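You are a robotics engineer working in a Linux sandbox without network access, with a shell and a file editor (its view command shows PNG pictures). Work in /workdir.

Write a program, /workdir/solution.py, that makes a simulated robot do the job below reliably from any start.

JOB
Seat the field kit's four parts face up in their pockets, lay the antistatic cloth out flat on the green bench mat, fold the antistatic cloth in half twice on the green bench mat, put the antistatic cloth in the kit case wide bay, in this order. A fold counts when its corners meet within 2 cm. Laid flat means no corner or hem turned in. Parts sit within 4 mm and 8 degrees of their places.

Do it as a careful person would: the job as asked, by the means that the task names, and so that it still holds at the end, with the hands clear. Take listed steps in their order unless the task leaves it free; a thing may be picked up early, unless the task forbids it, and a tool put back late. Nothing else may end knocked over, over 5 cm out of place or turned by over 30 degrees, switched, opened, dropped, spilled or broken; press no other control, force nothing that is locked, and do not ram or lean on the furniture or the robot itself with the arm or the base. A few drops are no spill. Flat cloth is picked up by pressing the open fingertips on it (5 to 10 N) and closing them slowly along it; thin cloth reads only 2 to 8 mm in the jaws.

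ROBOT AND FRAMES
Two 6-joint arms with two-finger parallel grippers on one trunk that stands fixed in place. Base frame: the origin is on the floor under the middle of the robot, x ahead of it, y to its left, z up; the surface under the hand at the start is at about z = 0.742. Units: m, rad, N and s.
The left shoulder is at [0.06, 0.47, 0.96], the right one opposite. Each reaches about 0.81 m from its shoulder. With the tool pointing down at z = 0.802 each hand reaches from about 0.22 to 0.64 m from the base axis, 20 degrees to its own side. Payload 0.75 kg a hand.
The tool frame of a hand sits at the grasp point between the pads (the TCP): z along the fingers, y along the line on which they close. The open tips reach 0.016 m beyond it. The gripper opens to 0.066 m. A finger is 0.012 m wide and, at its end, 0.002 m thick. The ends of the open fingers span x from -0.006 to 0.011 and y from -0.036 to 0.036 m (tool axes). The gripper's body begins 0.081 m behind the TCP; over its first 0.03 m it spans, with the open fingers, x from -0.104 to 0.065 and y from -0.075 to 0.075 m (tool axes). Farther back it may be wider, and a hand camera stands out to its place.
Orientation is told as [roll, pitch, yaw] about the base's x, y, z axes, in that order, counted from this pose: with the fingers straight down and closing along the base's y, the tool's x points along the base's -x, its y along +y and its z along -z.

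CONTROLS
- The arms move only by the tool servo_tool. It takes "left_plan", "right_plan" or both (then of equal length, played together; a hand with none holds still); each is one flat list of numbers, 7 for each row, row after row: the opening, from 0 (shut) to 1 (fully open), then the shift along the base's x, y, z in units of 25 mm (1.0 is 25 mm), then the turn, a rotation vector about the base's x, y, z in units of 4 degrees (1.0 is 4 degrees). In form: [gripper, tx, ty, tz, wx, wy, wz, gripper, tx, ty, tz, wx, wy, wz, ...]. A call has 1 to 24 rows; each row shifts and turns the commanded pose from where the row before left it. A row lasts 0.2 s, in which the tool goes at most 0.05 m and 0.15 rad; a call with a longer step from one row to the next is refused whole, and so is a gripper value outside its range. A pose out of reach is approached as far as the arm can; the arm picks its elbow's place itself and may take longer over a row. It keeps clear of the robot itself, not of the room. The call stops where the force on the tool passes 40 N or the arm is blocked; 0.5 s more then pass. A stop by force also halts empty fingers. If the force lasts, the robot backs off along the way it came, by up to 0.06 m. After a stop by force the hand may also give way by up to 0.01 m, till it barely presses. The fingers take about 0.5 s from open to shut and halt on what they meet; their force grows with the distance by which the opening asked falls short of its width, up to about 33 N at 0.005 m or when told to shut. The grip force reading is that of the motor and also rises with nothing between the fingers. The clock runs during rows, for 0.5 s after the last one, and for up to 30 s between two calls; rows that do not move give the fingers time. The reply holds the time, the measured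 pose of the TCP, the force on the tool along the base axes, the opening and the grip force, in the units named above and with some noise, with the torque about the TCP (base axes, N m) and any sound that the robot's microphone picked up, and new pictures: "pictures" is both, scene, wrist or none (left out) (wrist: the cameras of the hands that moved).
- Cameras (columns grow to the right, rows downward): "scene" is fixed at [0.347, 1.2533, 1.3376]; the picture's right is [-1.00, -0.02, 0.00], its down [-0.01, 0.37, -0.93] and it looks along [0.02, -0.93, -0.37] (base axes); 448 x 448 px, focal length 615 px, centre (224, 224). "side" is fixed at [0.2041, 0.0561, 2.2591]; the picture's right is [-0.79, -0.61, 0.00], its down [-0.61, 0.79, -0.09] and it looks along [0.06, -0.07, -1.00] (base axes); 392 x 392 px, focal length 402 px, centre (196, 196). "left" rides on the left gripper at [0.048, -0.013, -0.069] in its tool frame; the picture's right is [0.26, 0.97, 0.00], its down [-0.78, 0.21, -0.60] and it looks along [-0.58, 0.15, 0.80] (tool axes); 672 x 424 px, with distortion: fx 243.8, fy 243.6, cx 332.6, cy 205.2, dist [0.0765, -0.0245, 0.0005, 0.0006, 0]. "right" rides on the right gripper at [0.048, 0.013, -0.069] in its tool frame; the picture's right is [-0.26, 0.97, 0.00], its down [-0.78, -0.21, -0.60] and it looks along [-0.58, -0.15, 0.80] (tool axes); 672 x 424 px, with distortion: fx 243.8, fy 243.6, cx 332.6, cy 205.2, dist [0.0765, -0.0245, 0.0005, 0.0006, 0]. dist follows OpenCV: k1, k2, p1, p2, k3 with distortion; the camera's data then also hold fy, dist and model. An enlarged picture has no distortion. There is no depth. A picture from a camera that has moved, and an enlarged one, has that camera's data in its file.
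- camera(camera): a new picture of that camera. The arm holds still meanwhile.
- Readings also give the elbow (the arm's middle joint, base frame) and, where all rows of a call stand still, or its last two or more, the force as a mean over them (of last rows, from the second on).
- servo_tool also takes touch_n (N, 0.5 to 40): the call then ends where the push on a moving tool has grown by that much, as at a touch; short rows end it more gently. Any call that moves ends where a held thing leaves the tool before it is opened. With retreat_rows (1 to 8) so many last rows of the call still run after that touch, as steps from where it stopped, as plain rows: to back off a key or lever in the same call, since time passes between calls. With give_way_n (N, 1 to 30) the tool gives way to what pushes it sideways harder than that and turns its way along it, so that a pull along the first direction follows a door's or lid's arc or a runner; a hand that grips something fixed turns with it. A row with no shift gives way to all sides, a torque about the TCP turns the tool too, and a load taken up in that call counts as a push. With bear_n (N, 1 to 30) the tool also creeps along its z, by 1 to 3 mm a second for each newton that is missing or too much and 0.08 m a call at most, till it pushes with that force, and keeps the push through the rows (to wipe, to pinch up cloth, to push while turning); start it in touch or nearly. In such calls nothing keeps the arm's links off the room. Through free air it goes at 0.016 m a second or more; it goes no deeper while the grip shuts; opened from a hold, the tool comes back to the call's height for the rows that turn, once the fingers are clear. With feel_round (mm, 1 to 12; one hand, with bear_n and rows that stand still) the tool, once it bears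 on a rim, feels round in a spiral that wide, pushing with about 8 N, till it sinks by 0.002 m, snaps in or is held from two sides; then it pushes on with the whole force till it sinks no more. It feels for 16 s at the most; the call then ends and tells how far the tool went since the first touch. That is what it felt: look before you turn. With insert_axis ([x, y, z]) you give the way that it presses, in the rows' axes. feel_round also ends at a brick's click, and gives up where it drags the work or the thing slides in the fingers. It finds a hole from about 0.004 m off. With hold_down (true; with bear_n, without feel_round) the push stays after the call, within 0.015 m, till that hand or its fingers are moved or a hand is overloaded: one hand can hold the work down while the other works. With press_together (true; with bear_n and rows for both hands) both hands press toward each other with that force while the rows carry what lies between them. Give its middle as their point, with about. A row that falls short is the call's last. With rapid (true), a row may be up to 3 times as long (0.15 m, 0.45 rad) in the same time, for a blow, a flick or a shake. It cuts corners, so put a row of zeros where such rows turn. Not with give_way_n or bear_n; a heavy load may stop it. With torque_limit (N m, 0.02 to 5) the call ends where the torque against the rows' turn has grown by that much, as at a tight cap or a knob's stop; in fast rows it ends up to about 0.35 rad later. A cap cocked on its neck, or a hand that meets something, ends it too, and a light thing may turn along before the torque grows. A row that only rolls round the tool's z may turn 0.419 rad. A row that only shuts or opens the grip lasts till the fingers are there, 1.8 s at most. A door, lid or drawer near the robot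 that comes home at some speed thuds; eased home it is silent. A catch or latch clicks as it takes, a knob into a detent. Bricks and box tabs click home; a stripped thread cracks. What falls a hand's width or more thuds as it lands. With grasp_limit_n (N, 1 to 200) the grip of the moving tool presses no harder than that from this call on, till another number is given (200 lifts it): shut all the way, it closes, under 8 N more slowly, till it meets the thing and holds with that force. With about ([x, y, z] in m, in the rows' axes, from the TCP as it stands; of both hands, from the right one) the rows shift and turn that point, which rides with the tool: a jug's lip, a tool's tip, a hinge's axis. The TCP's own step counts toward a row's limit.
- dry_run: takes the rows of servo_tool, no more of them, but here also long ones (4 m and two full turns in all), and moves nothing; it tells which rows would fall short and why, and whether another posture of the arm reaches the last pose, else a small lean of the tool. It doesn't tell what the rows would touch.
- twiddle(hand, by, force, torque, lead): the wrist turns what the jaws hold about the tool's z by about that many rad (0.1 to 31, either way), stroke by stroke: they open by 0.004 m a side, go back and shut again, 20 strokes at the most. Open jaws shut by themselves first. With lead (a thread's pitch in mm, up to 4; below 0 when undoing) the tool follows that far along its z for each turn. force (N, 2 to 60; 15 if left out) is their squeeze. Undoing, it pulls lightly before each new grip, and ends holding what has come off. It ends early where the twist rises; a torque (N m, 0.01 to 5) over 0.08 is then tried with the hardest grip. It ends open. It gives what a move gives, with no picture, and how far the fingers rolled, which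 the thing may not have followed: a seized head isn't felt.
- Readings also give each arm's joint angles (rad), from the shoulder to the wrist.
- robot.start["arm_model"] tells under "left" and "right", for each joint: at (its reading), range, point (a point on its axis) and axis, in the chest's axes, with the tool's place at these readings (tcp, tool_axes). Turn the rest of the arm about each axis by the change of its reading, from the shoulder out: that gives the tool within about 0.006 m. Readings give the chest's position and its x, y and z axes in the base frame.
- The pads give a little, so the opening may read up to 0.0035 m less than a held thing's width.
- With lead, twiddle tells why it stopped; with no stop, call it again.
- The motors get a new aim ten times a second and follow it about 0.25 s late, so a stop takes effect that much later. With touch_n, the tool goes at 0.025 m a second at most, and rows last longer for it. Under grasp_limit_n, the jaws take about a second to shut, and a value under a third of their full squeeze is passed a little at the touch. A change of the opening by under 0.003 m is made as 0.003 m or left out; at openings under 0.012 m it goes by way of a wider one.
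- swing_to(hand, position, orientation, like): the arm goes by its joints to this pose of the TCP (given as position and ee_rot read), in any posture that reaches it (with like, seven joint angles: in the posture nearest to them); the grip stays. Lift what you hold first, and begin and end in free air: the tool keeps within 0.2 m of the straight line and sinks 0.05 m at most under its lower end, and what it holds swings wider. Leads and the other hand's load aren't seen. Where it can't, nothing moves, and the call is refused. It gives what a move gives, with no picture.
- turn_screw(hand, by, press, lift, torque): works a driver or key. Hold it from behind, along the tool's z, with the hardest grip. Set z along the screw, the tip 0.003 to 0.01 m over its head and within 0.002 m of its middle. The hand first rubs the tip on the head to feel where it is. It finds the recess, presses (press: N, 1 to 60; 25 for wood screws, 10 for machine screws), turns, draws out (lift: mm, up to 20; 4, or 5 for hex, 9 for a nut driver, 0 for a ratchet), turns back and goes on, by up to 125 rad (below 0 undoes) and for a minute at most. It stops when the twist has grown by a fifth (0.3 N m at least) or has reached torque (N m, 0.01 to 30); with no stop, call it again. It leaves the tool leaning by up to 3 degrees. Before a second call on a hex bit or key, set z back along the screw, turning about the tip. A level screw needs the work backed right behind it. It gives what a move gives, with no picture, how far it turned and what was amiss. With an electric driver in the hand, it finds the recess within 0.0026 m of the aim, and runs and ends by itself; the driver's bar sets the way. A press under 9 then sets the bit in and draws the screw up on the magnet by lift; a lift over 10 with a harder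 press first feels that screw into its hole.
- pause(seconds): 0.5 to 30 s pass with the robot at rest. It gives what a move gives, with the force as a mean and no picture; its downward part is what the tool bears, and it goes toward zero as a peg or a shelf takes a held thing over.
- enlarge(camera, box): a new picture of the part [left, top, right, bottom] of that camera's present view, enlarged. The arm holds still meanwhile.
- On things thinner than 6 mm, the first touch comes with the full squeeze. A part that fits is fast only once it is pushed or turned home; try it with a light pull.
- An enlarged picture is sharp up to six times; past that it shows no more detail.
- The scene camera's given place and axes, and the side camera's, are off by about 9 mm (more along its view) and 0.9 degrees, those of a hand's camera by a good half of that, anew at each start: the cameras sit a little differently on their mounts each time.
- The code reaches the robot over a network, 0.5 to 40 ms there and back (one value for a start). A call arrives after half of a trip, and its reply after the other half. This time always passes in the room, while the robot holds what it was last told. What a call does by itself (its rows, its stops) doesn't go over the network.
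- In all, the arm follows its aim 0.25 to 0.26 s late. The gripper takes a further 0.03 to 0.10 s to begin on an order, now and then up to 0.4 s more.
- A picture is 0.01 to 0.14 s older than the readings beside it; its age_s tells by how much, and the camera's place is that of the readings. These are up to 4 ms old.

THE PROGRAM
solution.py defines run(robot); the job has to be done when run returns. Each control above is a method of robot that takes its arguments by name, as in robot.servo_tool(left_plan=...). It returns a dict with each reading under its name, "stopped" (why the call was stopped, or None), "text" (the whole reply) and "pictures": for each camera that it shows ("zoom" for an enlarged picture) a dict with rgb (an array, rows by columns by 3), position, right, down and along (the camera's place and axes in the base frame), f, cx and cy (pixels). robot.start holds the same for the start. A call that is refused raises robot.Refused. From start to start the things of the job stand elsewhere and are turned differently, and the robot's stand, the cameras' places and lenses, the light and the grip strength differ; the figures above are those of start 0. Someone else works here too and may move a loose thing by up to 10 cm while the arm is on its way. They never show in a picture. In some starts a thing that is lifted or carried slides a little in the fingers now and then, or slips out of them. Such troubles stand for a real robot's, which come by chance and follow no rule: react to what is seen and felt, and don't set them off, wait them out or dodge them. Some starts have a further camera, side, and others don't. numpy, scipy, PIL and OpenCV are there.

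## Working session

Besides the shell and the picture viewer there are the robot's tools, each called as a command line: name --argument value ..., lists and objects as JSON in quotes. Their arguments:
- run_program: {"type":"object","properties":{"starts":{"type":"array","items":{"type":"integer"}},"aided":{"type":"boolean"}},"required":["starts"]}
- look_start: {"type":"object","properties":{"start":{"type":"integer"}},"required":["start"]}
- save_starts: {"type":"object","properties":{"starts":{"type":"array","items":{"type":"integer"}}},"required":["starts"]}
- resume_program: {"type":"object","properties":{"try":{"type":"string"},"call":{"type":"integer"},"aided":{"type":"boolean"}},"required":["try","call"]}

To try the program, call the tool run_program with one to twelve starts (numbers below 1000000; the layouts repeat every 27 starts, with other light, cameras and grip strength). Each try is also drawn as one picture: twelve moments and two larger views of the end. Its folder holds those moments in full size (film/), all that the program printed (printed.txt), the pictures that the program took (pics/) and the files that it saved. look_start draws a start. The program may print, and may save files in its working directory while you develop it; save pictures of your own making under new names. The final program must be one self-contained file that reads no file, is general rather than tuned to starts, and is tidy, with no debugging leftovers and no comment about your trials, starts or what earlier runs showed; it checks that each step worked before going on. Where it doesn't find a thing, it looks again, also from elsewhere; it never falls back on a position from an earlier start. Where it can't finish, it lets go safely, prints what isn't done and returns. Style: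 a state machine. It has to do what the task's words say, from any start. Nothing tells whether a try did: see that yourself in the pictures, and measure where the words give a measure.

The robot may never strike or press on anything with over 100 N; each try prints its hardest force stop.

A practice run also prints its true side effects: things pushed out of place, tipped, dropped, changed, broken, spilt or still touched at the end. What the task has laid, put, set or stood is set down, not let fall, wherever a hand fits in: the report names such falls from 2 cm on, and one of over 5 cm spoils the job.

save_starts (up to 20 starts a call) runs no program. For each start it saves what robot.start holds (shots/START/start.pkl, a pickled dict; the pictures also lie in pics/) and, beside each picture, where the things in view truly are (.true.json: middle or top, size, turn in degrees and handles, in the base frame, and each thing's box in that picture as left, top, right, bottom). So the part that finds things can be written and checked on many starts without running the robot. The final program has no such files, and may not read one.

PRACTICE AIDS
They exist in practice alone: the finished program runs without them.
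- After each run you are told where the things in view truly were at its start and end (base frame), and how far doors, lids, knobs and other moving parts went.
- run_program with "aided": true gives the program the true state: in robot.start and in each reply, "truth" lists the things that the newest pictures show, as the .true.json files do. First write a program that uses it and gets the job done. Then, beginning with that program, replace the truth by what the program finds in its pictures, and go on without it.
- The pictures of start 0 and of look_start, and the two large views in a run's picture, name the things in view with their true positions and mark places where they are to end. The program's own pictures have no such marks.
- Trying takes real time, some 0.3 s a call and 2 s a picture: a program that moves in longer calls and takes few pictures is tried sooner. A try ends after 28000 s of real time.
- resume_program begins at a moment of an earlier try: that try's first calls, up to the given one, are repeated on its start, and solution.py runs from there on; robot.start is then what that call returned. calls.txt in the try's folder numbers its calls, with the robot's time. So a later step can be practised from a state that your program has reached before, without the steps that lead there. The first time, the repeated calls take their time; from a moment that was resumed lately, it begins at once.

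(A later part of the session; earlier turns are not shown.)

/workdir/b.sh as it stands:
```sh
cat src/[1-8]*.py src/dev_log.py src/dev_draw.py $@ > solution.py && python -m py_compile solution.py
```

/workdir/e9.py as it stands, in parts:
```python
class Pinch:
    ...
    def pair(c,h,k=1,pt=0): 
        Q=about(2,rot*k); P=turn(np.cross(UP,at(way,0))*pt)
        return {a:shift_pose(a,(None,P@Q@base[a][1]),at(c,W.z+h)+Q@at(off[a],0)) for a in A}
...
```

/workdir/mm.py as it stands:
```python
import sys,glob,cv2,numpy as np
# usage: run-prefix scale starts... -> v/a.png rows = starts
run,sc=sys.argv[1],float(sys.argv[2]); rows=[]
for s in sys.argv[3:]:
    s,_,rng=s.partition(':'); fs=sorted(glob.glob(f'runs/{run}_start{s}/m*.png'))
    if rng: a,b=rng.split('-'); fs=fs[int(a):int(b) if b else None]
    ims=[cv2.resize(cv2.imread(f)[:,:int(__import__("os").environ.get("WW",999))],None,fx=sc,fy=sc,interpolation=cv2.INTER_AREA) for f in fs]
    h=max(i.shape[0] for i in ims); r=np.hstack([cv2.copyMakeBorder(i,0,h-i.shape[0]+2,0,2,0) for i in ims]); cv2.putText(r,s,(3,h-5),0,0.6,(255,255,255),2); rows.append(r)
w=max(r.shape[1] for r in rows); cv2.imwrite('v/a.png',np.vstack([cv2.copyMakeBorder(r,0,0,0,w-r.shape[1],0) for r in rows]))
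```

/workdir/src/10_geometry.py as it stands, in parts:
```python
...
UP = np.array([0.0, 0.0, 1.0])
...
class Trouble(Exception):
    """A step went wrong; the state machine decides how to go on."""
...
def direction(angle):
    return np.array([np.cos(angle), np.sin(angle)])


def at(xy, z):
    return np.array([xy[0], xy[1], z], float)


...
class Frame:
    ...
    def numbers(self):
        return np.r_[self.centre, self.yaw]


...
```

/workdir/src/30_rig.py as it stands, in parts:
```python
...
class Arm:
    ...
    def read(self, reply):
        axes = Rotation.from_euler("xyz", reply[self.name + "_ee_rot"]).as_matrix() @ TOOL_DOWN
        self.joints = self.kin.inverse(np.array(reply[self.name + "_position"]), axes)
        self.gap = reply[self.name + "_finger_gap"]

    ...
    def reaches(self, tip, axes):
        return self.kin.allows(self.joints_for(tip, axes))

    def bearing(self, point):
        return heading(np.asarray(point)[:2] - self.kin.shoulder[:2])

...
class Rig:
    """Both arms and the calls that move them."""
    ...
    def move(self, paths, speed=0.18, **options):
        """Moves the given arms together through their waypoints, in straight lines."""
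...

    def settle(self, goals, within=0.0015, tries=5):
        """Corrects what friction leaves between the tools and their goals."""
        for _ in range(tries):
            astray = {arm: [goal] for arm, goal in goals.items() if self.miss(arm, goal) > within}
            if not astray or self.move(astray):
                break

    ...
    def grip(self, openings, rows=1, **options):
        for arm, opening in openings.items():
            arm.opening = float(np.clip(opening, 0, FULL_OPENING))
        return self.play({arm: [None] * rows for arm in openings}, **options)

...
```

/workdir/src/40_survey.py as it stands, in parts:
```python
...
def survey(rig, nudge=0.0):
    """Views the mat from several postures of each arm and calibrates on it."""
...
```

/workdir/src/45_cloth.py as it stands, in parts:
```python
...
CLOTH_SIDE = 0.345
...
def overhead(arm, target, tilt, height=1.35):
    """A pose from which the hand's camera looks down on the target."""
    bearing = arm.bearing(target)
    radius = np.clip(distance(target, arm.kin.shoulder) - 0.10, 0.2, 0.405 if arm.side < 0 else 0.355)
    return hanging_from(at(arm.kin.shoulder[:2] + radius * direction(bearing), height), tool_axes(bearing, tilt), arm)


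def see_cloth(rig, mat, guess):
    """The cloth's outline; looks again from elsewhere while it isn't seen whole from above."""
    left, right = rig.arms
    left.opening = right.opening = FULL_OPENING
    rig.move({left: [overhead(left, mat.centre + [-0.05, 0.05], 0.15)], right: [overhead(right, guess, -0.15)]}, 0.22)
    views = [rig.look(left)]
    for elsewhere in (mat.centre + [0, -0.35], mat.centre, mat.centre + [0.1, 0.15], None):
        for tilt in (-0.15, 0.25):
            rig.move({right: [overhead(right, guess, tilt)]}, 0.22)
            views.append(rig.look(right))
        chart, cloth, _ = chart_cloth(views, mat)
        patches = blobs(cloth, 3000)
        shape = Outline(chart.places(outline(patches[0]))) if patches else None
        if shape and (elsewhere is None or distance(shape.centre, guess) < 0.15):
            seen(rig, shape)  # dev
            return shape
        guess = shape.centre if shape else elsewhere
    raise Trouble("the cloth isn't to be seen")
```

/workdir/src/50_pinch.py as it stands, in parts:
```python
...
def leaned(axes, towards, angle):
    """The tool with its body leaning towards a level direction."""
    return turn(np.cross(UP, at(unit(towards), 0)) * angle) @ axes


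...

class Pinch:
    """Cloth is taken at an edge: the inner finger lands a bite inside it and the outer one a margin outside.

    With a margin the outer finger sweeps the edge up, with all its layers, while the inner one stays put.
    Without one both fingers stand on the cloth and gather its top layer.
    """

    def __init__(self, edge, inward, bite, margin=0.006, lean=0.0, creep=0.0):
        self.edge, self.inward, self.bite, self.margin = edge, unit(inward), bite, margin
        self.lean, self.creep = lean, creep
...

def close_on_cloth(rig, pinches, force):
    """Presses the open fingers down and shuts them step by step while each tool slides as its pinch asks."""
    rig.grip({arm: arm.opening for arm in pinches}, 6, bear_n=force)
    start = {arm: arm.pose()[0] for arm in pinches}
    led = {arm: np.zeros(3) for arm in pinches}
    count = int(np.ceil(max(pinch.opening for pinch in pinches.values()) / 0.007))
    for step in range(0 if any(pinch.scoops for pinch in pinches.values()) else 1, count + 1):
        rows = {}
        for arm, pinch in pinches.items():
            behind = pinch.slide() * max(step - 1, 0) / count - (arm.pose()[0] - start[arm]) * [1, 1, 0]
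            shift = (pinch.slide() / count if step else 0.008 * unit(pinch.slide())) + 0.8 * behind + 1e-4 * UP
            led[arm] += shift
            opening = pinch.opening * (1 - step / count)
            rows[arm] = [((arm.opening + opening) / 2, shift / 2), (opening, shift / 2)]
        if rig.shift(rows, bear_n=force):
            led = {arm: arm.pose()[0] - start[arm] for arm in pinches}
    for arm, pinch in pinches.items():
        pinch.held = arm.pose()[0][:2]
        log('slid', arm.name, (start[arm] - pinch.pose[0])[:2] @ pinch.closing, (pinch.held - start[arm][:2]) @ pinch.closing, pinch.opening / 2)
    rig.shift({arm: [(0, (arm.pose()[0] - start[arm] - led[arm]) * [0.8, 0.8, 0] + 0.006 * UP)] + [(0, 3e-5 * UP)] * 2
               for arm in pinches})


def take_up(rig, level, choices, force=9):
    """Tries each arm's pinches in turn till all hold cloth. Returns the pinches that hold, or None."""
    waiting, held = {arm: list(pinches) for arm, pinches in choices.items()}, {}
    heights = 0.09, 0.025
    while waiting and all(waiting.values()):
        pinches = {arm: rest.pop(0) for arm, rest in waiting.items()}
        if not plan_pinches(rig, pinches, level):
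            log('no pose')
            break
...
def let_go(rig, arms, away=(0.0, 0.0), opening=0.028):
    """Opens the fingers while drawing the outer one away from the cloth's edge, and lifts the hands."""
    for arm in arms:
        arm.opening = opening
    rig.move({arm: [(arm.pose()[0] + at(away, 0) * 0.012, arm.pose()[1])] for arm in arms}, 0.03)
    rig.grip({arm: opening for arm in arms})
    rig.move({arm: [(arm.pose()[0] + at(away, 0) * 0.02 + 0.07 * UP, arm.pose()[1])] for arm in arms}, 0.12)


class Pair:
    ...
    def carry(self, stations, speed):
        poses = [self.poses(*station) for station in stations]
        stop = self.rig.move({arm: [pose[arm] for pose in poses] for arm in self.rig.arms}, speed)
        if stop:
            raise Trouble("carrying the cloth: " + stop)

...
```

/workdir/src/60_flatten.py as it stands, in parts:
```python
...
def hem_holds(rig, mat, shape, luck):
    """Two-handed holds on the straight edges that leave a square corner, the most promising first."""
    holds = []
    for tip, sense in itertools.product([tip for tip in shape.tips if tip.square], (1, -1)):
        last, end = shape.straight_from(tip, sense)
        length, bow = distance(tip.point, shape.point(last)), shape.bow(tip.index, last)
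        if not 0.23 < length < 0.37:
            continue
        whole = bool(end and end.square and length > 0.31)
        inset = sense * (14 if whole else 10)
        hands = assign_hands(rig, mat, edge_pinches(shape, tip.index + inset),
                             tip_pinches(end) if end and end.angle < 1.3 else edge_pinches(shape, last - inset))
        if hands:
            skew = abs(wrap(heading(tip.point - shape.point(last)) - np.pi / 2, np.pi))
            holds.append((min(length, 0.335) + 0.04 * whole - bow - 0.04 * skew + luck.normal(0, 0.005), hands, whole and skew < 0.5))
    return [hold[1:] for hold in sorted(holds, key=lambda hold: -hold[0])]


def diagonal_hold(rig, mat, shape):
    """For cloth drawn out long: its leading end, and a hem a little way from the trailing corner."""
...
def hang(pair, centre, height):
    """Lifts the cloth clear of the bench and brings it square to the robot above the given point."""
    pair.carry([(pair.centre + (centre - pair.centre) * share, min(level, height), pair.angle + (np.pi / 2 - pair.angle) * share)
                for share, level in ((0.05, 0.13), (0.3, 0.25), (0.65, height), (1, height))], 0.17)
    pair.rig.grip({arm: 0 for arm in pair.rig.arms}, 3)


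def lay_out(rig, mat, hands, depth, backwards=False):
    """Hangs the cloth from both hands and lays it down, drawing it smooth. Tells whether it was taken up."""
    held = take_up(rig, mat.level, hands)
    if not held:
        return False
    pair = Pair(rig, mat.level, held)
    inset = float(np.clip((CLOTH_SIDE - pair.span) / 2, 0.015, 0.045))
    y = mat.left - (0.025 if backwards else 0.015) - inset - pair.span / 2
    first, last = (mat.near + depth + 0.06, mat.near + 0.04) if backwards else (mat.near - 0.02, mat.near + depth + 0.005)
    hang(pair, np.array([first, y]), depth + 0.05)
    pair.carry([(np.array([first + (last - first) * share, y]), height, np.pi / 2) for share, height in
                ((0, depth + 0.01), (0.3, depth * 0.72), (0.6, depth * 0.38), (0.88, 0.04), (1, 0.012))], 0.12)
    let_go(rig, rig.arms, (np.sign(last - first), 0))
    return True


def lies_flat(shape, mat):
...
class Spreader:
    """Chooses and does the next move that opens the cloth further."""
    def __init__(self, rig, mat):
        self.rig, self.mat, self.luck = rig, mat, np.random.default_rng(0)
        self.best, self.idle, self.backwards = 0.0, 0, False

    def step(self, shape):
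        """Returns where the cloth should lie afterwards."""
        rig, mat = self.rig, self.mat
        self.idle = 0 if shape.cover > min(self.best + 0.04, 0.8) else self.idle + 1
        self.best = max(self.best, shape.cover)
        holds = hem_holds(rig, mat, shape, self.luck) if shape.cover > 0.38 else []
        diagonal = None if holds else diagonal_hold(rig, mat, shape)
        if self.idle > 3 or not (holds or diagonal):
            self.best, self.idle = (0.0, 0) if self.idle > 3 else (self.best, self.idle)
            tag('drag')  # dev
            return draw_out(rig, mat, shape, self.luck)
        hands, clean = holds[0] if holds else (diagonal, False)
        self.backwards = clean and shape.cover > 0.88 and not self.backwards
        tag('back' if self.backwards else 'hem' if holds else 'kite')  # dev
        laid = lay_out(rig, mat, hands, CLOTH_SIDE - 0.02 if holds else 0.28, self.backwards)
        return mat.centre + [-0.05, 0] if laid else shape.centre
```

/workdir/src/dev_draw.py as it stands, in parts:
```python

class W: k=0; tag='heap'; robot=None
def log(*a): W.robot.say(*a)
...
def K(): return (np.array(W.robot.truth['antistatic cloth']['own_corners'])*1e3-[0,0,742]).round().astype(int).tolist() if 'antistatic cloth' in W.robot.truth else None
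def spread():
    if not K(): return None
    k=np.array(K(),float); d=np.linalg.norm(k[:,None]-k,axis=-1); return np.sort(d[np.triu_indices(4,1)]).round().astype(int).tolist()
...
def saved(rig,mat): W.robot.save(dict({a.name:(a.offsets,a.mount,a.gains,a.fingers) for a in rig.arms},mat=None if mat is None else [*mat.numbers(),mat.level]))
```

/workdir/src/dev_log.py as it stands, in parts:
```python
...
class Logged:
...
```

View /workdir/v/a.png

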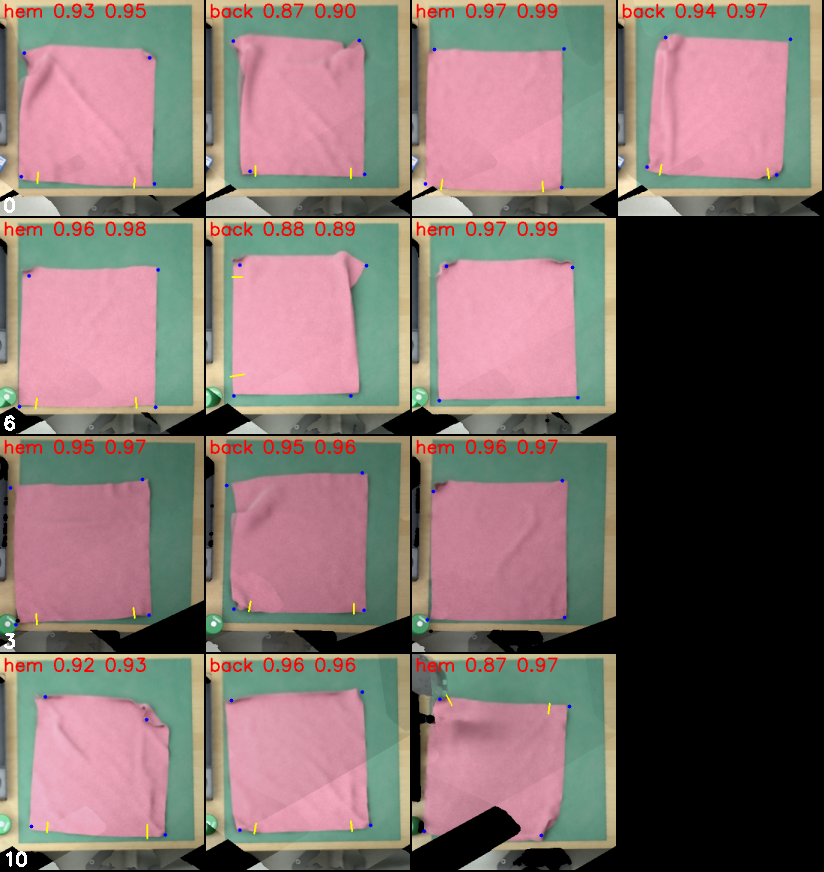

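```bash
cd /workdir && python - <<'E'
import re
def sub(f,a,b):
    s=open(f).read(); assert s.count(a)==1,(f,a,s.count(a)); open(f,'w').write(s.replace(a,b))
sub('src/50_pinch.py','''class Pinch:
''','''def shifted(arm, shift):
    """The tool's pose moved by the shift, leaning back or falling short as its reach demands."""
    tip, axes = arm.pose()
    outwards = direction(arm.bearing(tip))
    for shortfall, tilt in itertools.product(np.arange(0, 0.1, 0.01), np.arange(0, 0.3, 0.05)):
        pose = tip + shift - at(outwards, 0) * shortfall, leaned(axes, -outwards, tilt)
        if arm.reaches(*pose):
            return pose
    return tip + shift, axes


class Pinch:
''')
sub('src/50_pinch.py','''    rig.move({arm: [(arm.pose()[0] + at(away, 0) * 0.012, arm.pose()[1])] for arm in arms}, 0.03)
    rig.grip({arm: opening for arm in arms})
    rig.move({arm: [(arm.pose()[0] + at(away, 0) * 0.02 + 0.07 * UP, arm.pose()[1])] for arm in arms}, 0.12)
''','''    rig.move({arm: [shifted(arm, at(away, 0) * 0.012)] for arm in arms}, 0.03)
    rig.grip({arm: opening for arm in arms})
    rig.move({arm: [shifted(arm, at(away, 0) * 0.012 + 0.02 * UP), shifted(arm, at(away, 0) * 0.012 + 0.07 * UP)]
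              for arm in arms}, 0.12)
''')
sub('src/30_rig.py','''    def settle(self''','''    def travel(self, goals, speed=0.22):
        """A move through free air. After a stop the hands rise a little and try once more."""
        if self.move({arm: [goal] for arm, goal in goals.items()}, speed):
            steps = {arm: 0.03 * (UP - at(direction(arm.bearing(arm.pose()[0])), 0)) for arm in goals}
            self.move({arm: [(arm.pose()[0] + step, arm.pose()[1])] for arm, step in steps.items()})
            stop = self.move({arm: [goal] for arm, goal in goals.items()}, speed / 2)
            if stop:
                raise Trouble("on the way: " + stop)

    def settle(self''')
sub('src/45_cloth.py','''rig.move({left: [overhead(left, mat.centre + [-0.05, 0.05], 0.15)], right: [overhead(right, guess, -0.15)]}, 0.22)''','''rig.travel({left: overhead(left, mat.centre + [-0.05, 0.05], 0.15), right: overhead(right, guess, -0.15)})''')
sub('src/45_cloth.py','''rig.move({right: [overhead(right, guess, tilt)]}, 0.22)''','''rig.travel({right: overhead(right, guess, tilt)})''')
# experiment parameters
sub('src/60_flatten.py','inset = sense * (14 if whole else 10)','inset = sense * (X.inset if whole else 10)')
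sub('src/60_flatten.py','''    inset = float(np.clip((CLOTH_SIDE - pair.span) / 2, 0.015, 0.045))
    y = mat.left - (0.025 if backwards else 0.015) - inset - pair.span / 2
    first, last = (mat.near + depth + 0.06, mat.near + 0.04) if backwards else (mat.near - 0.02, mat.near + depth + 0.005)
    hang(pair, np.array([first, y]), depth + 0.05)
    pair.carry([(np.array([first + (last - first) * share, y]), height, np.pi / 2) for share, height in
                ((0, depth + 0.01), (0.3, depth * 0.72), (0.6, depth * 0.38), (0.88, 0.04), (1, 0.012))], 0.12)
''','''    y = mat.left - 0.025 - max(CLOTH_SIDE, pair.span + 0.02) / 2
    first, last = (mat.near + depth + 0.07, mat.near + 0.045) if backwards else (mat.near - 0.01, mat.near + depth + 0.015)
    pair.span += X.stretch
    hang(pair, np.array([first, y]), depth + 0.05)
    pitch = np.full(2, X.pitch * backwards)
    if X.high and not backwards:
        stations = ((0, depth + 0.01), (0.3, depth * 0.75), (0.6, depth * 0.48), (0.88, 0.08), (0.97, 0.045))
    else:
        stations = ((0, depth + 0.01), (0.3, depth * 0.72), (0.6, depth * 0.38), (0.88, 0.04), (1, 0.012))
    pair.carry([(np.array([first + (last - first) * share, y]), height, np.pi / 2, pitch * share) for share, height in stations], 0.12)
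''')
sub('src/60_flatten.py','''        diagonal = None if holds else diagonal_hold(rig, mat, shape)
''','''        diagonal = None if holds or (self.slanted and shape.cover < 0.42) else diagonal_hold(rig, mat, shape)
        self.slanted = bool(diagonal)
''')
sub('src/60_flatten.py','''self.best, self.idle, self.backwards = 0.0, 0, False''','''self.best, self.idle, self.backwards, self.slanted = 0.0, 0, False, False''')
sub('src/50_pinch.py','def take_up(rig, level, choices, force=9):','def take_up(rig, level, choices):')
sub('src/50_pinch.py','close_on_cloth(rig, pinches, force)\n        rig','close_on_cloth(rig, pinches, X.force)\n        rig')
sub('src/dev_draw.py','class W:','class X: inset=10; stretch=0; pitch=0; high=0; force=7\nclass W:')
E
cat > g2m.py <<'E'
def run(robot):
    W.robot=robot=Logged(robot); rig=Rig(robot); mat=None; rng=np.random.default_rng(int(abs(sum(robot.start['left_position']))*1e5))
    try:
        mat=survey(rig); log('mat',mat.numbers(),mat.level); guess=mat.centre+[-0.03,-0.35]; sp=Spreader(rig,mat); hist=[]; var=None
        for k in range(14):
            sh=see_cloth(rig,mat,guess); hist.append(W.title[0]+W.title[-3:])
            if var: log('VAR',W.tag,*var,'%.2f'%sh.cover,W.title[-4:],[k[2] for k in K()],spread())
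            if sh.cover>0.8 and lies_flat(sh,mat): hist[-1]+='F'
            X.inset=int(rng.choice([7,10,14])); X.stretch=float(rng.choice([0,0.008])); X.pitch=float(rng.choice([0,0.5])); X.high=int(rng.integers(2)); X.force=int(rng.choice([5,7]))
            var=[X.inset,X.stretch,X.pitch,X.high,X.force,'%.2f'%sh.cover] if sh.cover>0.8 else None
            log('force',X.force)
            try: guess=sp.step(sh)
            except Trouble as e: log('TROUBLE',e); hist.append('TROUBLE'); let_go(rig,rig.arms); var=None
        print(robot.t,' '.join(hist))
    finally: saved(rig,mat)
E
sh b.sh g2m.py
```

```text
(no output)
```

run_program --starts '[4,5,7,8,11,12,13,14,3,16]' --aided true

```text
start 4: the program ran to its end; ended at 612 s after 494 calls; force stops 0; side effects: none; picture: runs/029_start4/film.png
truly, at the start (base frame, m): strap tester middle [0.316, 0.225, 0.757], turned 111.0 degrees; earthing block middle [0.443, 0.462, 0.759], turned -124.0 degrees; fuse pack middle [0.331, 0.481, 0.757], turned 179.0 degrees; cord reel middle [0.303, 0.305, 0.756], turned 123.0 degrees; antistatic cloth middle [0.511, -0.452, 0.757], its own corners [[0.38, -0.437, 0.741], [0.513, -0.388, 0.741], [0.569, -0.545, 0.741], [0.492, -0.563, 0.741]], 27% lying open; green bench mat top [0.5, -0.09, 0.742], turned -90.0 degrees; kit case wide bay top [0.565, 0.272, 0.744], turned -90.0 degrees; kit case middle [0.528, 0.272, 0.753], turned -180.0 degrees
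truly, at the end (base frame, m): strap tester middle [0.316, 0.225, 0.757], turned 111.0 degrees; earthing block middle [0.443, 0.462, 0.759], turned -124.0 degrees; fuse pack middle [0.331, 0.481, 0.757], turned 179.0 degrees; cord reel middle [0.303, 0.305, 0.756], turned 123.0 degrees; antistatic cloth middle [0.446, -0.065, 0.743], its own corners [[0.628, 0.096, 0.743], [0.609, -0.241, 0.754], [0.265, -0.232, 0.743], [0.287, 0.109, 0.758]], 100% lying open; green bench mat top [0.5, -0.09, 0.742], turned -90.0 degrees; kit case wide bay top [0.565, 0.272, 0.744], turned -90.0 degrees; kit case middle [0.528, 0.272, 0.753], turned -180.0 degrees; reject bin middle [0.825, 0.43, 0.79], turned -93.0 degrees
612.3 h.27 d.43 h.98 b.99F h.00F b.99F h.98 b.99 h.98F b.99F h.00F b.00F h.00 b.97

start 5: the program ran to its end; ended at 634 s after 512 calls; force stops 0; side effects: none; picture: runs/029_start5/film.png
truly, at the start (base frame, m): strap tester middle [0.343, 0.145, 0.758], turned -180.0 degrees; earthing block middle [0.331, 0.42, 0.759], turned -29.0 degrees; fuse pack middle [0.429, 0.436, 0.757], turned -100.0 degrees; cord reel middle [0.311, 0.27, 0.756], turned 82.0 degrees; antistatic cloth middle [0.457, -0.467, 0.759], its own corners [[0.35, -0.495, 0.741], [0.424, -0.414, 0.741], [0.533, -0.535, 0.741], [0.507, -0.593, 0.741]], 26% lying open; green bench mat top [0.501, -0.09, 0.742], turned -90.0 degrees; kit case wide bay top [0.565, 0.272, 0.744], turned -90.0 degrees; kit case middle [0.528, 0.272, 0.753], turned -180.0 degrees
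truly, at the end (base frame, m): strap tester middle [0.343, 0.145, 0.758], turned -180.0 degrees; earthing block middle [0.331, 0.42, 0.759], turned -29.0 degrees; fuse pack middle [0.429, 0.436, 0.757], turned -100.0 degrees; cord reel middle [0.311, 0.27, 0.756], turned 82.0 degrees; antistatic cloth middle [0.465, -0.062, 0.743], its own corners [[0.293, 0.095, 0.745], [0.297, -0.221, 0.76], [0.636, -0.232, 0.745], [0.638, 0.107, 0.743]], 98% lying open; green bench mat top [0.501, -0.09, 0.742], turned -90.0 degrees; kit case wide bay top [0.565, 0.272, 0.744], turned -90.0 degrees; kit case middle [0.528, 0.272, 0.753], turned -180.0 degrees
634.1 h.26 d.51 h.98F b.99F h.00F b.00 h.99 b.99F h.00F b.97 h.99 h.00 b.96 h.98

start 7: the program ran to its end; ended at 663 s after 544 calls; force stops 0; side effects: none; picture: runs/029_start7/film.png
truly, at the start (base frame, m): strap tester middle [0.316, 0.26, 0.757], turned -85.0 degrees; earthing block middle [0.376, 0.431, 0.759], turned 3.0 degrees; fuse pack middle [0.318, 0.404, 0.757], turned 97.0 degrees; cord reel middle [0.317, 0.186, 0.756], turned -98.0 degrees; antistatic cloth middle [0.535, -0.512, 0.76], its own corners [[0.428, -0.522, 0.741], [0.539, -0.45, 0.741], [0.601, -0.59, 0.741], [0.514, -0.586, 0.748]], 27% lying open; green bench mat top [0.5, -0.09, 0.742], turned -90.0 degrees; kit case wide bay top [0.565, 0.272, 0.744], turned -90.0 degrees; kit case middle [0.528, 0.272, 0.753], turned -180.0 degrees
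truly, at the end (base frame, m): strap tester middle [0.316, 0.26, 0.757], turned -85.0 degrees; earthing block middle [0.376, 0.431, 0.759], turned 3.0 degrees; fuse pack middle [0.318, 0.404, 0.757], turned 97.0 degrees; cord reel middle [0.317, 0.186, 0.756], turned -98.0 degrees; antistatic cloth middle [0.472, -0.056, 0.744], its own corners [[0.319, 0.127, 0.747], [0.62, 0.073, 0.761], [0.636, -0.211, 0.743], [0.295, -0.21, 0.744]], 95% lying open; green bench mat top [0.5, -0.09, 0.742], turned -90.0 degrees; kit case wide bay top [0.565, 0.272, 0.744], turned -90.0 degrees; kit case middle [0.528, 0.272, 0.753], turned -180.0 degrees; reject bin middle [0.825, 0.43, 0.79], turned -93.0 degrees
663.3 h.27 d.49 k.41 h.69 h.71 h.75 h.97 b.00 h.98 b.00F h.92 b.37 d.53 h.63

start 8: the program ran to its end; ended at 679 s after 560 calls; force stops 1, the hardest at 40 N; side effects: none; picture: runs/029_start8/film.png
truly, at the start (base frame, m): strap tester middle [0.319, 0.242, 0.757], turned -68.0 degrees; earthing block middle [0.305, 0.331, 0.759], turned 131.0 degrees; fuse pack middle [0.354, 0.471, 0.757], turned 96.0 degrees; cord reel middle [0.298, 0.161, 0.756], turned 58.0 degrees; antistatic cloth middle [0.493, -0.432, 0.758], its own corners [[0.383, -0.421, 0.741], [0.474, -0.371, 0.743], [0.561, -0.511, 0.741], [0.467, -0.517, 0.763]], 25% lying open; green bench mat top [0.5, -0.09, 0.742], turned -90.0 degrees; kit case wide bay top [0.565, 0.272, 0.744], turned -90.0 degrees; kit case middle [0.528, 0.272, 0.753], turned -180.0 degrees
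truly, at the end (base frame, m): strap tester middle [0.319, 0.242, 0.757], turned -68.0 degrees; earthing block middle [0.305, 0.331, 0.759], turned 131.0 degrees; fuse pack middle [0.354, 0.471, 0.757], turned 96.0 degrees; cord reel middle [0.298, 0.161, 0.756], turned 58.0 degrees; antistatic cloth middle [0.437, -0.064, 0.744], its own corners [[0.263, 0.104, 0.743], [0.591, 0.09, 0.759], [0.615, -0.231, 0.743], [0.289, -0.216, 0.76]], 97% lying open; green bench mat top [0.5, -0.09, 0.742], turned -90.0 degrees; kit case wide bay top [0.565, 0.272, 0.744], turned -90.0 degrees; kit case middle [0.528, 0.272, 0.753], turned -180.0 degrees; reject bin middle [0.825, 0.43, 0.79], turned -93.0 degrees
truly, parts that move: shipping carton right bottom flap turns from 90 (shut) to 0 (open) degrees: -0 at the start, -0 to -0 on the way, -0 at the end
679.4 h.25 d.36 d.47 h.65 d.41 k.65 h.98 b.97 h.99 b.89 h.97 h.97 b.98 h.98

start 11: the program ran to its end; ended at 645 s after 532 calls; force stops 0; side effects: none; picture: runs/029_start11/film.png
truly, at the start (base frame, m): strap tester middle [0.33, 0.26, 0.757], turned -84.0 degrees; earthing block middle [0.341, 0.45, 0.759], turned -131.0 degrees; fuse pack middle [0.316, 0.361, 0.757], turned -65.0 degrees; cord reel middle [0.305, 0.181, 0.756], turned 57.0 degrees; antistatic cloth middle [0.458, -0.533, 0.76], its own corners [[0.358, -0.523, 0.741], [0.457, -0.471, 0.741], [0.497, -0.631, 0.741], [0.423, -0.649, 0.764]], 28% lying open; green bench mat top [0.5, -0.09, 0.742], turned -90.0 degrees; kit case wide bay top [0.565, 0.272, 0.744], turned -90.0 degrees; kit case middle [0.528, 0.272, 0.753], turned -180.0 degrees
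truly, at the end (base frame, m): strap tester middle [0.33, 0.26, 0.757], turned -84.0 degrees; earthing block middle [0.341, 0.45, 0.759], turned -131.0 degrees; fuse pack middle [0.316, 0.361, 0.757], turned -65.0 degrees; cord reel middle [0.305, 0.181, 0.756], turned 57.0 degrees; antistatic cloth middle [0.471, -0.071, 0.745], its own corners [[0.311, 0.052, 0.743], [0.346, -0.201, 0.768], [0.633, -0.24, 0.756], [0.637, 0.079, 0.743]], 94% lying open; green bench mat top [0.5, -0.09, 0.742], turned -90.0 degrees; kit case wide bay top [0.565, 0.272, 0.744], turned -90.0 degrees; kit case middle [0.528, 0.272, 0.753], turned -180.0 degrees
644.9 h.28 d.42 k.69 h.97 b.99F h.98 h.97 b.93 h.99 h.98F b.00F h.99 b.98F h.99F

start 12: the program ran to its end; ended at 642 s after 519 calls; force stops 1, the hardest at 40 N; side effects: none; picture: runs/029_start12/film.png
truly, at the start (base frame, m): strap tester middle [0.32, 0.197, 0.757], turned -82.0 degrees; earthing block middle [0.335, 0.269, 0.759], turned -113.0 degrees; fuse pack middle [0.312, 0.35, 0.757], turned -10.0 degrees; cord reel middle [0.311, 0.121, 0.756], turned -88.0 degrees; antistatic cloth middle [0.438, -0.51, 0.757], its own corners [[0.334, -0.463, 0.741], [0.451, -0.44, 0.741], [0.491, -0.614, 0.741], [0.452, -0.535, 0.778]], 24% lying open; green bench mat top [0.501, -0.14, 0.742], turned -90.0 degrees; kit case wide bay top [0.565, 0.222, 0.744], turned -90.0 degrees; kit case middle [0.528, 0.222, 0.753], turned -180.0 degrees
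truly, at the end (base frame, m): strap tester middle [0.32, 0.197, 0.757], turned -82.0 degrees; earthing block middle [0.335, 0.269, 0.759], turned -113.0 degrees; fuse pack middle [0.312, 0.35, 0.757], turned -10.0 degrees; cord reel middle [0.311, 0.121, 0.756], turned -88.0 degrees; antistatic cloth middle [0.466, -0.118, 0.745], its own corners [[0.629, -0.29, 0.745], [0.627, 0.027, 0.743], [0.294, 0.051, 0.748], [0.303, -0.274, 0.743]], 94% lying open; green bench mat top [0.501, -0.14, 0.742], turned -90.0 degrees; kit case wide bay top [0.565, 0.222, 0.744], turned -90.0 degrees; kit case middle [0.528, 0.222, 0.753], turned -180.0 degrees
truly, parts that move: shipping carton right bottom flap turns from 90 (shut) to 0 (open) degrees: -0 at the start, -0 to -0 on the way, -0 at the end; shipping carton back bottom flap turns from 90 (shut) to 0 (open) degrees: 0 at the start, 0 to 0 on the way, 0 at the end; shipping carton right wall turns from 90 (shut) to 0 (open) degrees: 2 at the start, 2 to 2 on the way, 2 at the end
642.5 h.24 d.32 d.51 d.56 k.65 h.91 h.98 b.00 h.98 h.97 b.97 h.94 h.88 h.94

start 13: the program ran to its end; ended at 603 s after 489 calls; force stops 0; side effects: none; picture: runs/029_start13/film.png
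truly, at the start (base frame, m): strap tester middle [0.31, 0.242, 0.757], turned -88.0 degrees; earthing block middle [0.332, 0.414, 0.759], turned -90.0 degrees; fuse pack middle [0.299, 0.345, 0.757], turned -122.0 degrees; cord reel middle [0.316, 0.172, 0.756], turned -90.0 degrees; antistatic cloth middle [0.479, -0.472, 0.757], its own corners [[0.373, -0.464, 0.741], [0.496, -0.429, 0.741], [0.531, -0.574, 0.741], [0.437, -0.572, 0.747]], 28% lying open; green bench mat top [0.501, -0.09, 0.742], turned -90.0 degrees; kit case wide bay top [0.565, 0.272, 0.744], turned -90.0 degrees; kit case middle [0.528, 0.272, 0.753], turned -180.0 degrees
truly, at the end (base frame, m): strap tester middle [0.31, 0.242, 0.757], turned -88.0 degrees; earthing block middle [0.332, 0.414, 0.759], turned -90.0 degrees; fuse pack middle [0.299, 0.345, 0.757], turned -122.0 degrees; cord reel middle [0.316, 0.172, 0.756], turned -90.0 degrees; antistatic cloth middle [0.466, -0.067, 0.744], its own corners [[0.641, -0.233, 0.743], [0.63, 0.089, 0.752], [0.293, 0.104, 0.749], [0.298, -0.239, 0.743]], 97% lying open; green bench mat top [0.501, -0.09, 0.742], turned -90.0 degrees; kit case wide bay top [0.565, 0.272, 0.744], turned -90.0 degrees; kit case middle [0.528, 0.272, 0.753], turned -180.0 degrees; reject bin middle [0.825, 0.43, 0.79], turned -93.0 degrees
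602.7 h.28 d.38 d.40 k.72 h.97 b.90 h.96 b.92 h.97 b.98 h.91 b.98F h.99F b.99

start 14: the program ran to its end; ended at 655 s after 523 calls; force stops 1, the hardest at 40 N; side effects: none; picture: runs/029_start14/film.png
truly, at the start (base frame, m): strap tester middle [0.306, 0.25, 0.757], turned -99.0 degrees; earthing block middle [0.303, 0.337, 0.759], turned -164.0 degrees; fuse pack middle [0.292, 0.463, 0.757], turned -109.0 degrees; cord reel middle [0.316, 0.172, 0.756], turned -90.0 degrees; antistatic cloth middle [0.554, -0.474, 0.758], its own corners [[0.439, -0.484, 0.741], [0.516, -0.416, 0.741], [0.648, -0.538, 0.741], [0.559, -0.508, 0.785]], 30% lying open; green bench mat top [0.5, -0.09, 0.742], turned -90.0 degrees; kit case wide bay top [0.565, 0.272, 0.744], turned -90.0 degrees; kit case middle [0.528, 0.272, 0.753], turned -180.0 degrees
truly, at the end (base frame, m): strap tester middle [0.306, 0.25, 0.757], turned -99.0 degrees; earthing block middle [0.303, 0.337, 0.759], turned -164.0 degrees; fuse pack middle [0.292, 0.463, 0.757], turned -109.0 degrees; cord reel middle [0.316, 0.172, 0.756], turned -90.0 degrees; antistatic cloth middle [0.466, -0.073, 0.745], its own corners [[0.293, 0.09, 0.75], [0.301, -0.223, 0.743], [0.634, -0.25, 0.748], [0.623, 0.095, 0.76]], 96% lying open; green bench mat top [0.5, -0.09, 0.742], turned -90.0 degrees; kit case wide bay top [0.565, 0.272, 0.744], turned -90.0 degrees; kit case middle [0.528, 0.272, 0.753], turned -180.0 degrees
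654.5 h.30 d.44 k.40 h.77 h.78 h.97 b.93 h.99F b.95 h.97F b.97 h.98 b.90 h.96

start 3: the program ran to its end; ended at 625 s after 492 calls; force stops 0; side effects: none; picture: runs/029_start3/film.png
truly, at the start (base frame, m): strap tester middle [0.332, 0.181, 0.757], turned -105.0 degrees; earthing block middle [0.329, 0.248, 0.759], turned -81.0 degrees; fuse pack middle [0.368, 0.352, 0.757], turned 118.0 degrees; cord reel middle [0.264, 0.06, 0.756], turned -126.0 degrees; antistatic cloth middle [0.443, -0.589, 0.759], its own corners [[0.342, -0.54, 0.741], [0.464, -0.523, 0.741], [0.484, -0.696, 0.741], [0.372, -0.681, 0.741]], 25% lying open; green bench mat top [0.501, -0.19, 0.742], turned -90.0 degrees; kit case wide bay top [0.565, 0.172, 0.744], turned -90.0 degrees; kit case middle [0.528, 0.172, 0.753], turned -180.0 degrees
truly, at the end (base frame, m): strap tester middle [0.332, 0.181, 0.757], turned -105.0 degrees; earthing block middle [0.329, 0.248, 0.759], turned -81.0 degrees; fuse pack middle [0.368, 0.352, 0.757], turned 118.0 degrees; cord reel middle [0.264, 0.06, 0.756], turned -126.0 degrees; antistatic cloth middle [0.454, -0.172, 0.744], its own corners [[0.331, -0.347, 0.743], [0.274, -0.012, 0.745], [0.612, 0.011, 0.743], [0.631, -0.308, 0.743]], 96% lying open; green bench mat top [0.501, -0.19, 0.742], turned -90.0 degrees; kit case wide bay top [0.565, 0.172, 0.744], turned -90.0 degrees; kit case middle [0.528, 0.172, 0.753], turned -180.0 degrees; reject bin middle [0.825, 0.33, 0.79], turned -93.0 degrees
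truly, parts that move: shipping carton right bottom flap turns from 90 (shut) to 0 (open) degrees: -0 at the start, -0 to -0 on the way, -0 at the end; shipping carton back bottom flap turns from 90 (shut) to 0 (open) degrees: 0 at the start, 0 to 0 on the way, 0 at the end; shipping carton right wall turns from 90 (shut) to 0 (open) degrees: 2 at the start, 2 to 2 on the way, 2 at the end; shipping carton back wall turns from 90 (shut) to 0 (open) degrees: 178 at the start, 178 to 178 on the way, 178 at the end
624.6 h.25 d.33 d.58 h.78 d.47 h.83 h.92 h.95 h.97 b.98F h.90 h.90 b.96 h.94

start 16: the program ran to its end; ended at 636 s after 514 calls; force stops 0; side effects: none; picture: runs/029_start16/film.png
truly, at the start (base frame, m): strap tester middle [0.347, 0.232, 0.757], turned -86.0 degrees; earthing block middle [0.361, 0.359, 0.759], turned -35.0 degrees; fuse pack middle [0.368, 0.448, 0.757], turned 132.0 degrees; cord reel middle [0.357, 0.157, 0.756], turned -164.0 degrees; antistatic cloth middle [0.479, -0.503, 0.758], its own corners [[0.369, -0.473, 0.741], [0.478, -0.444, 0.741], [0.548, -0.602, 0.741], [0.445, -0.567, 0.751]], 27% lying open; green bench mat top [0.551, -0.09, 0.742], turned -90.0 degrees; kit case wide bay top [0.615, 0.272, 0.744], turned -90.0 degrees; kit case middle [0.578, 0.272, 0.753], turned -180.0 degrees
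truly, at the end (base frame, m): strap tester middle [0.347, 0.232, 0.757], turned -86.0 degrees; earthing block middle [0.361, 0.359, 0.759], turned -35.0 degrees; fuse pack middle [0.368, 0.448, 0.757], turned 132.0 degrees; cord reel middle [0.357, 0.157, 0.756], turned -164.0 degrees; antistatic cloth middle [0.505, -0.069, 0.744], its own corners [[0.343, 0.106, 0.743], [0.352, -0.229, 0.743], [0.678, -0.241, 0.743], [0.659, 0.087, 0.755]], 100% lying open; green bench mat top [0.551, -0.09, 0.742], turned -90.0 degrees; kit case wide bay top [0.615, 0.272, 0.744], turned -90.0 degrees; kit case middle [0.578, 0.272, 0.753], turned -180.0 degrees; reject bin middle [0.875, 0.43, 0.79], turned -93.0 degrees
636.0 h.27 d.45 h.99F b.97 h.00F b.00F h.99 b.99F h.99 b.98 h.97F b.98F h.98 h.92
```

```bash
cd /workdir && python - <<'E'
import glob,re,collections,numpy as np,ast
rows=[];P=collections.defaultdict(list)
for d in glob.glob('runs/029_start*'):
    f=0
    for l in open(d+'/log.txt'):
        w=l.split()
        if w[2]=='force': f=int(w[3])
        if w[2]=='P': P[(f,w[4],w[5])].append(w[-1]=='OK')
        if w[2]=='VAR':
            z,sp=[ast.literal_eval(x) for x in re.findall(r'\[.*?\]',l)]
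            rows.append(dict(tag=w[3],inset=int(w[4]),stretch=float(w[5]),pitch=float(w[6]),high=int(w[7]),before=float(w[9]),cover=float(w[10]),true=float(w[11]),z=max(z),short=sp[0]))
for k in sorted(P): print(k,sum(P[k]),len(P[k]))
for tag in('hem','back'):
    R=[r for r in rows if r['tag']==tag and r['before']>0.9]
    for key in('inset','stretch','pitch' if tag=='back' else 'high'):
        for v in sorted({r[key] for r in R}):
            S=[r for r in R if r[key]==v]; print(tag,key,v,len(S),'true med %.3f'%np.median([r['true'] for r in S]),'>=.98: %.2f'%np.mean([r['true']>=.98 for r in S]),'<.95: %.2f'%np.mean([r['true']<.95 for r in S]),'zmax %.0f'%np.median([r['z'] for r in S]),'short %.0f'%np.median([r['short'] for r in S]))
E
WW=340 python mm.py 029 0.42 4:2-13 12:3-14 8:3-14 7:2-13
```

```text
(5, 'scoop', '0.02') 94 108
(5, 'scoop', '0.028') 27 28
(5, 'scoop', '0.042') 1 1
(7, 'scoop', '0.02') 111 127
(7, 'scoop', '0.028') 27 29
(7, 'scoop', '0.038') 2 2
hem inset 7 12 true med 0.990 >=.98: 0.67 <.95: 0.08 zmax 12 short 330
hem inset 10 14 true med 0.980 >=.98: 0.64 <.95: 0.21 zmax 14 short 326
hem inset 14 14 true med 0.980 >=.98: 0.71 <.95: 0.21 zmax 14 short 325
hem stretch 0.0 22 true med 0.980 >=.98: 0.64 <.95: 0.14 zmax 14 short 324
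hem stretch 0.008 18 true med 0.985 >=.98: 0.72 <.95: 0.22 zmax 14 short 328
hem high 0 19 true med 0.980 >=.98: 0.58 <.95: 0.26 zmax 14 short 325
hem high 1 21 true med 0.980 >=.98: 0.76 <.95: 0.10 zmax 12 short 328
back inset 7 11 true med 0.990 >=.98: 0.73 <.95: 0.00 zmax 13 short 329
back inset 10 15 true med 0.980 >=.98: 0.67 <.95: 0.20 zmax 11 short 330
back inset 14 10 true med 0.970 >=.98: 0.40 <.95: 0.30 zmax 11 short 318
back stretch 0.0 19 true med 0.980 >=.98: 0.63 <.95: 0.21 zmax 13 short 330
back stretch 0.008 17 true med 0.980 >=.98: 0.59 <.95: 0.12 zmax 12 short 325
back pitch 0.0 18 true med 0.985 >=.98: 0.78 <.95: 0.06 zmax 10 short 331
back pitch 0.5 18 true med 0.970 >=.98: 0.44 <.95: 0.28 zmax 13 short 318
```

View /workdir/v/a.png

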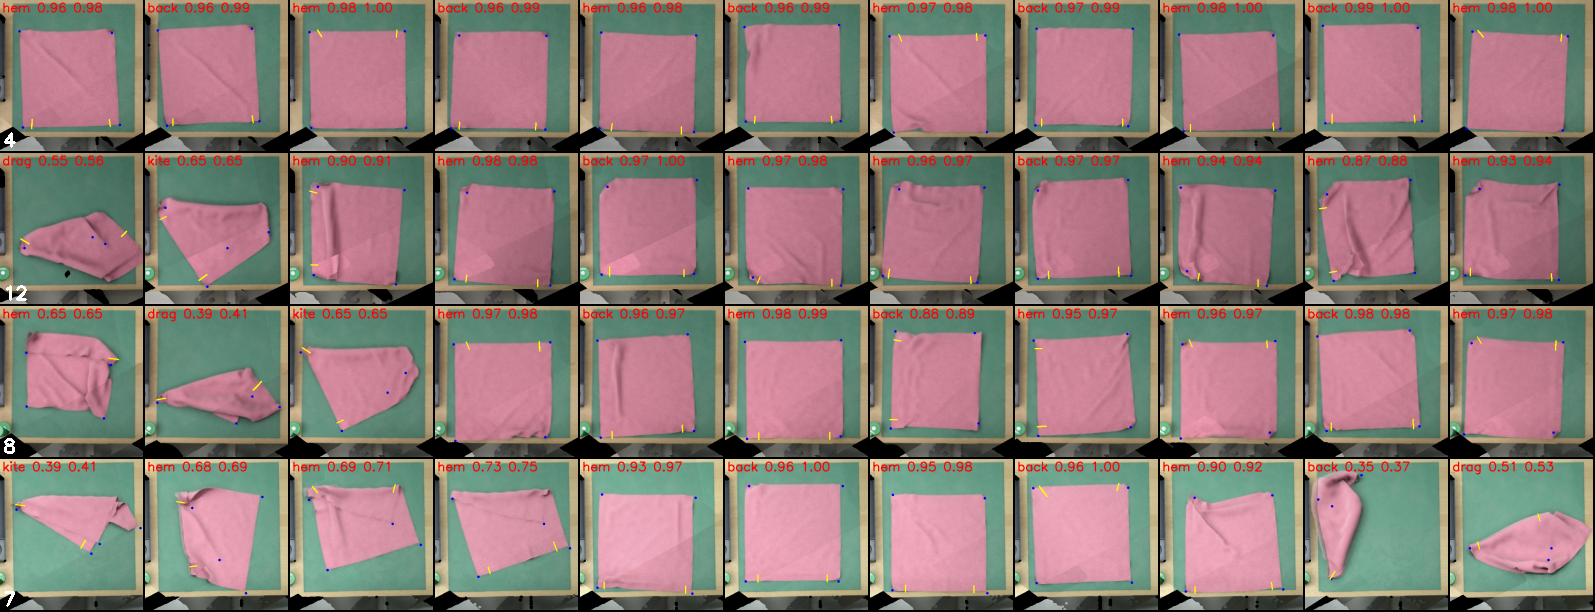

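```bash
cd /workdir; python - <<'E'
import glob,re,collections,numpy as np,ast
for d in sorted(glob.glob('runs/029_start*')):
    out=[];mx=[]
    for l in open(d+'/log.txt'):
        w=l.split()
        if w[2]=='SEEN':
            k=np.array(ast.literal_eval(re.search(r'\[\[.*?\]\]',l).group())); s=np.linalg.norm(k-np.roll(k,1,0),axis=1)
            if float(w[6])>0.9: mx+=list(s); out.append(w[4][0]+','.join('%d'%z if z>3 else '.' for z in k[:,2]))
    print(d[9:],np.sort(mx)[-3:].round(),' '.join(out))
E
```

```text
start11 [345. 346. 346.] h4,.,16,. b.,5,.,13 h.,.,.,13 h.,9,4,. b7,.,5,. h.,.,.,11 h.,.,15,4 b.,.,14,. h5,5,.,11 b.,.,12,. h.,4,.,10
start12 [343. 344. 344.] h.,.,14,. h9,15,.,14 b5,11,.,26 h.,.,11,. h4,17,.,18 b6,13,.,13 h9,.,14,. h10,17,11,.
start13 [343. 344. 345.] h16,.,9,4 h.,.,7,. b11,.,31,7 h.,.,.,10 b.,.,5,. h11,.,7,8 b6,9,13,6 h.,.,4,20 b.,.,4,21
start14 [345. 345. 346.] h.,.,.,4 b.,.,9,15 h.,4,.,. b.,26,.,. h.,.,11,16 b.,.,11,18 h.,24,.,. h.,.,6,21
start16 [347. 348. 349.] h.,.,.,. b.,.,.,. h11,.,.,. b7,11,.,. h.,.,.,. b.,.,.,. h.,.,.,13 b.,.,.,11 h19,19,.,. b18,19,.,. h.,.,15,14 h13,.,.,.
start3 [341. 343. 346.] h.,5,.,. h14,6,.,21 h.,.,.,27 b.,4,.,. b.,.,.,. h16,22,.,28
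start4 [347. 348. 348.] h.,17,.,. b.,17,5,14 h9,.,.,. b.,16,.,13 h10,.,5,. b6,.,9,. h.,12,.,4 b5,.,.,. h4,12,.,5 b.,13,.,. h.,.,7,6 b6,15,.,23
start5 [347. 348. 349.] h.,.,.,6 b.,5,.,5 h18,.,.,. b.,4,8,18 h.,.,.,18 b13,19,.,. h.,.,4,15 b.,.,.,14 h.,.,.,14 h14,12,.,. b.,.,10,13 h.,.,9,19
start7 [341. 341. 347.] h.,7,.,. b.,12,.,. h.,.,.,10 b.,.,5,10 h.,.,.,10
start8 [345. 347. 347.] h.,5,4,17 b.,.,6,. h.,.,.,16 h15,5,.,. h.,18,.,18 b6,.,.,. h.,16,.,17
```

```bash
cd /workdir && python - <<'E'
import glob,re,collections,numpy as np,ast
R=collections.defaultdict(list)
for d in sorted(glob.glob('runs/029_start*')):
    k=None; slid=[]
    for l in open(d+'/log.txt'):
        w=l.split()
        if w[2]=='SEEN': k=np.array(ast.literal_eval(re.search(r'\[\[.*?\]\]',l).group())); true=float(w[6])
        if w[2]=='VAR' and true>0.95:
            o=np.argsort(k[:,0]); held=o[:2] if w[3]=='back' else o[2:]; free=o[2:] if w[3]=='back' else o[:2]
            held=held[np.argsort(-k[held,1])]
            R[w[3],'inset',int(w[4])].append(k[held,2]); R[w[3],'free',0].append(k[free,2]); R[w[3],'stretch',w[5]].append(k[held,2])
            R[(w[3],'pitch',w[6]) if w[3]=='back' else (w[3],'high',w[7])].append(k[held,2])
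for key in sorted(R):
    z=np.array(R[key]); print(key,len(z),'L/R mean',z.mean(0).round(1),'share>8',(z>8).mean(0).round(2))
E
```

```text
('back', 'free', 0) 31 L/R mean [6.4 4.4] share>8 [0.39 0.19]
('back', 'inset', 7) 11 L/R mean [6.3 3. ] share>8 [0.27 0.09]
('back', 'inset', 10) 13 L/R mean [7.3 4.5] share>8 [0.38 0.23]
('back', 'inset', 14) 7 L/R mean [4.1 6. ] share>8 [0.14 0.14]
('back', 'pitch', '0.0') 19 L/R mean [5.2 3.4] share>8 [0.26 0.05]
('back', 'pitch', '0.5') 12 L/R mean [7.9 5.8] share>8 [0.33 0.33]
('back', 'stretch', '0.0') 15 L/R mean [4.5 5.1] share>8 [0.2 0.2]
('back', 'stretch', '0.008') 16 L/R mean [7.9 3.6] share>8 [0.38 0.12]
('hem', 'free', 0) 38 L/R mean [4.5 5.7] share>8 [0.24 0.37]
('hem', 'high', '0') 16 L/R mean [6.  6.2] share>8 [0.25 0.31]
('hem', 'high', '1') 22 L/R mean [5.3 6.7] share>8 [0.23 0.32]
('hem', 'inset', 7) 13 L/R mean [8.4 5.5] share>8 [0.38 0.23]
('hem', 'inset', 10) 12 L/R mean [4.2 8.5] share>8 [0.17 0.42]
('hem', 'inset', 14) 13 L/R mean [4.2 5.7] share>8 [0.15 0.31]
('hem', 'stretch', '0.0') 20 L/R mean [5.4 7.9] share>8 [0.25 0.4 ]
('hem', 'stretch', '0.008') 18 L/R mean [5.8 4.9] share>8 [0.22 0.22]
```

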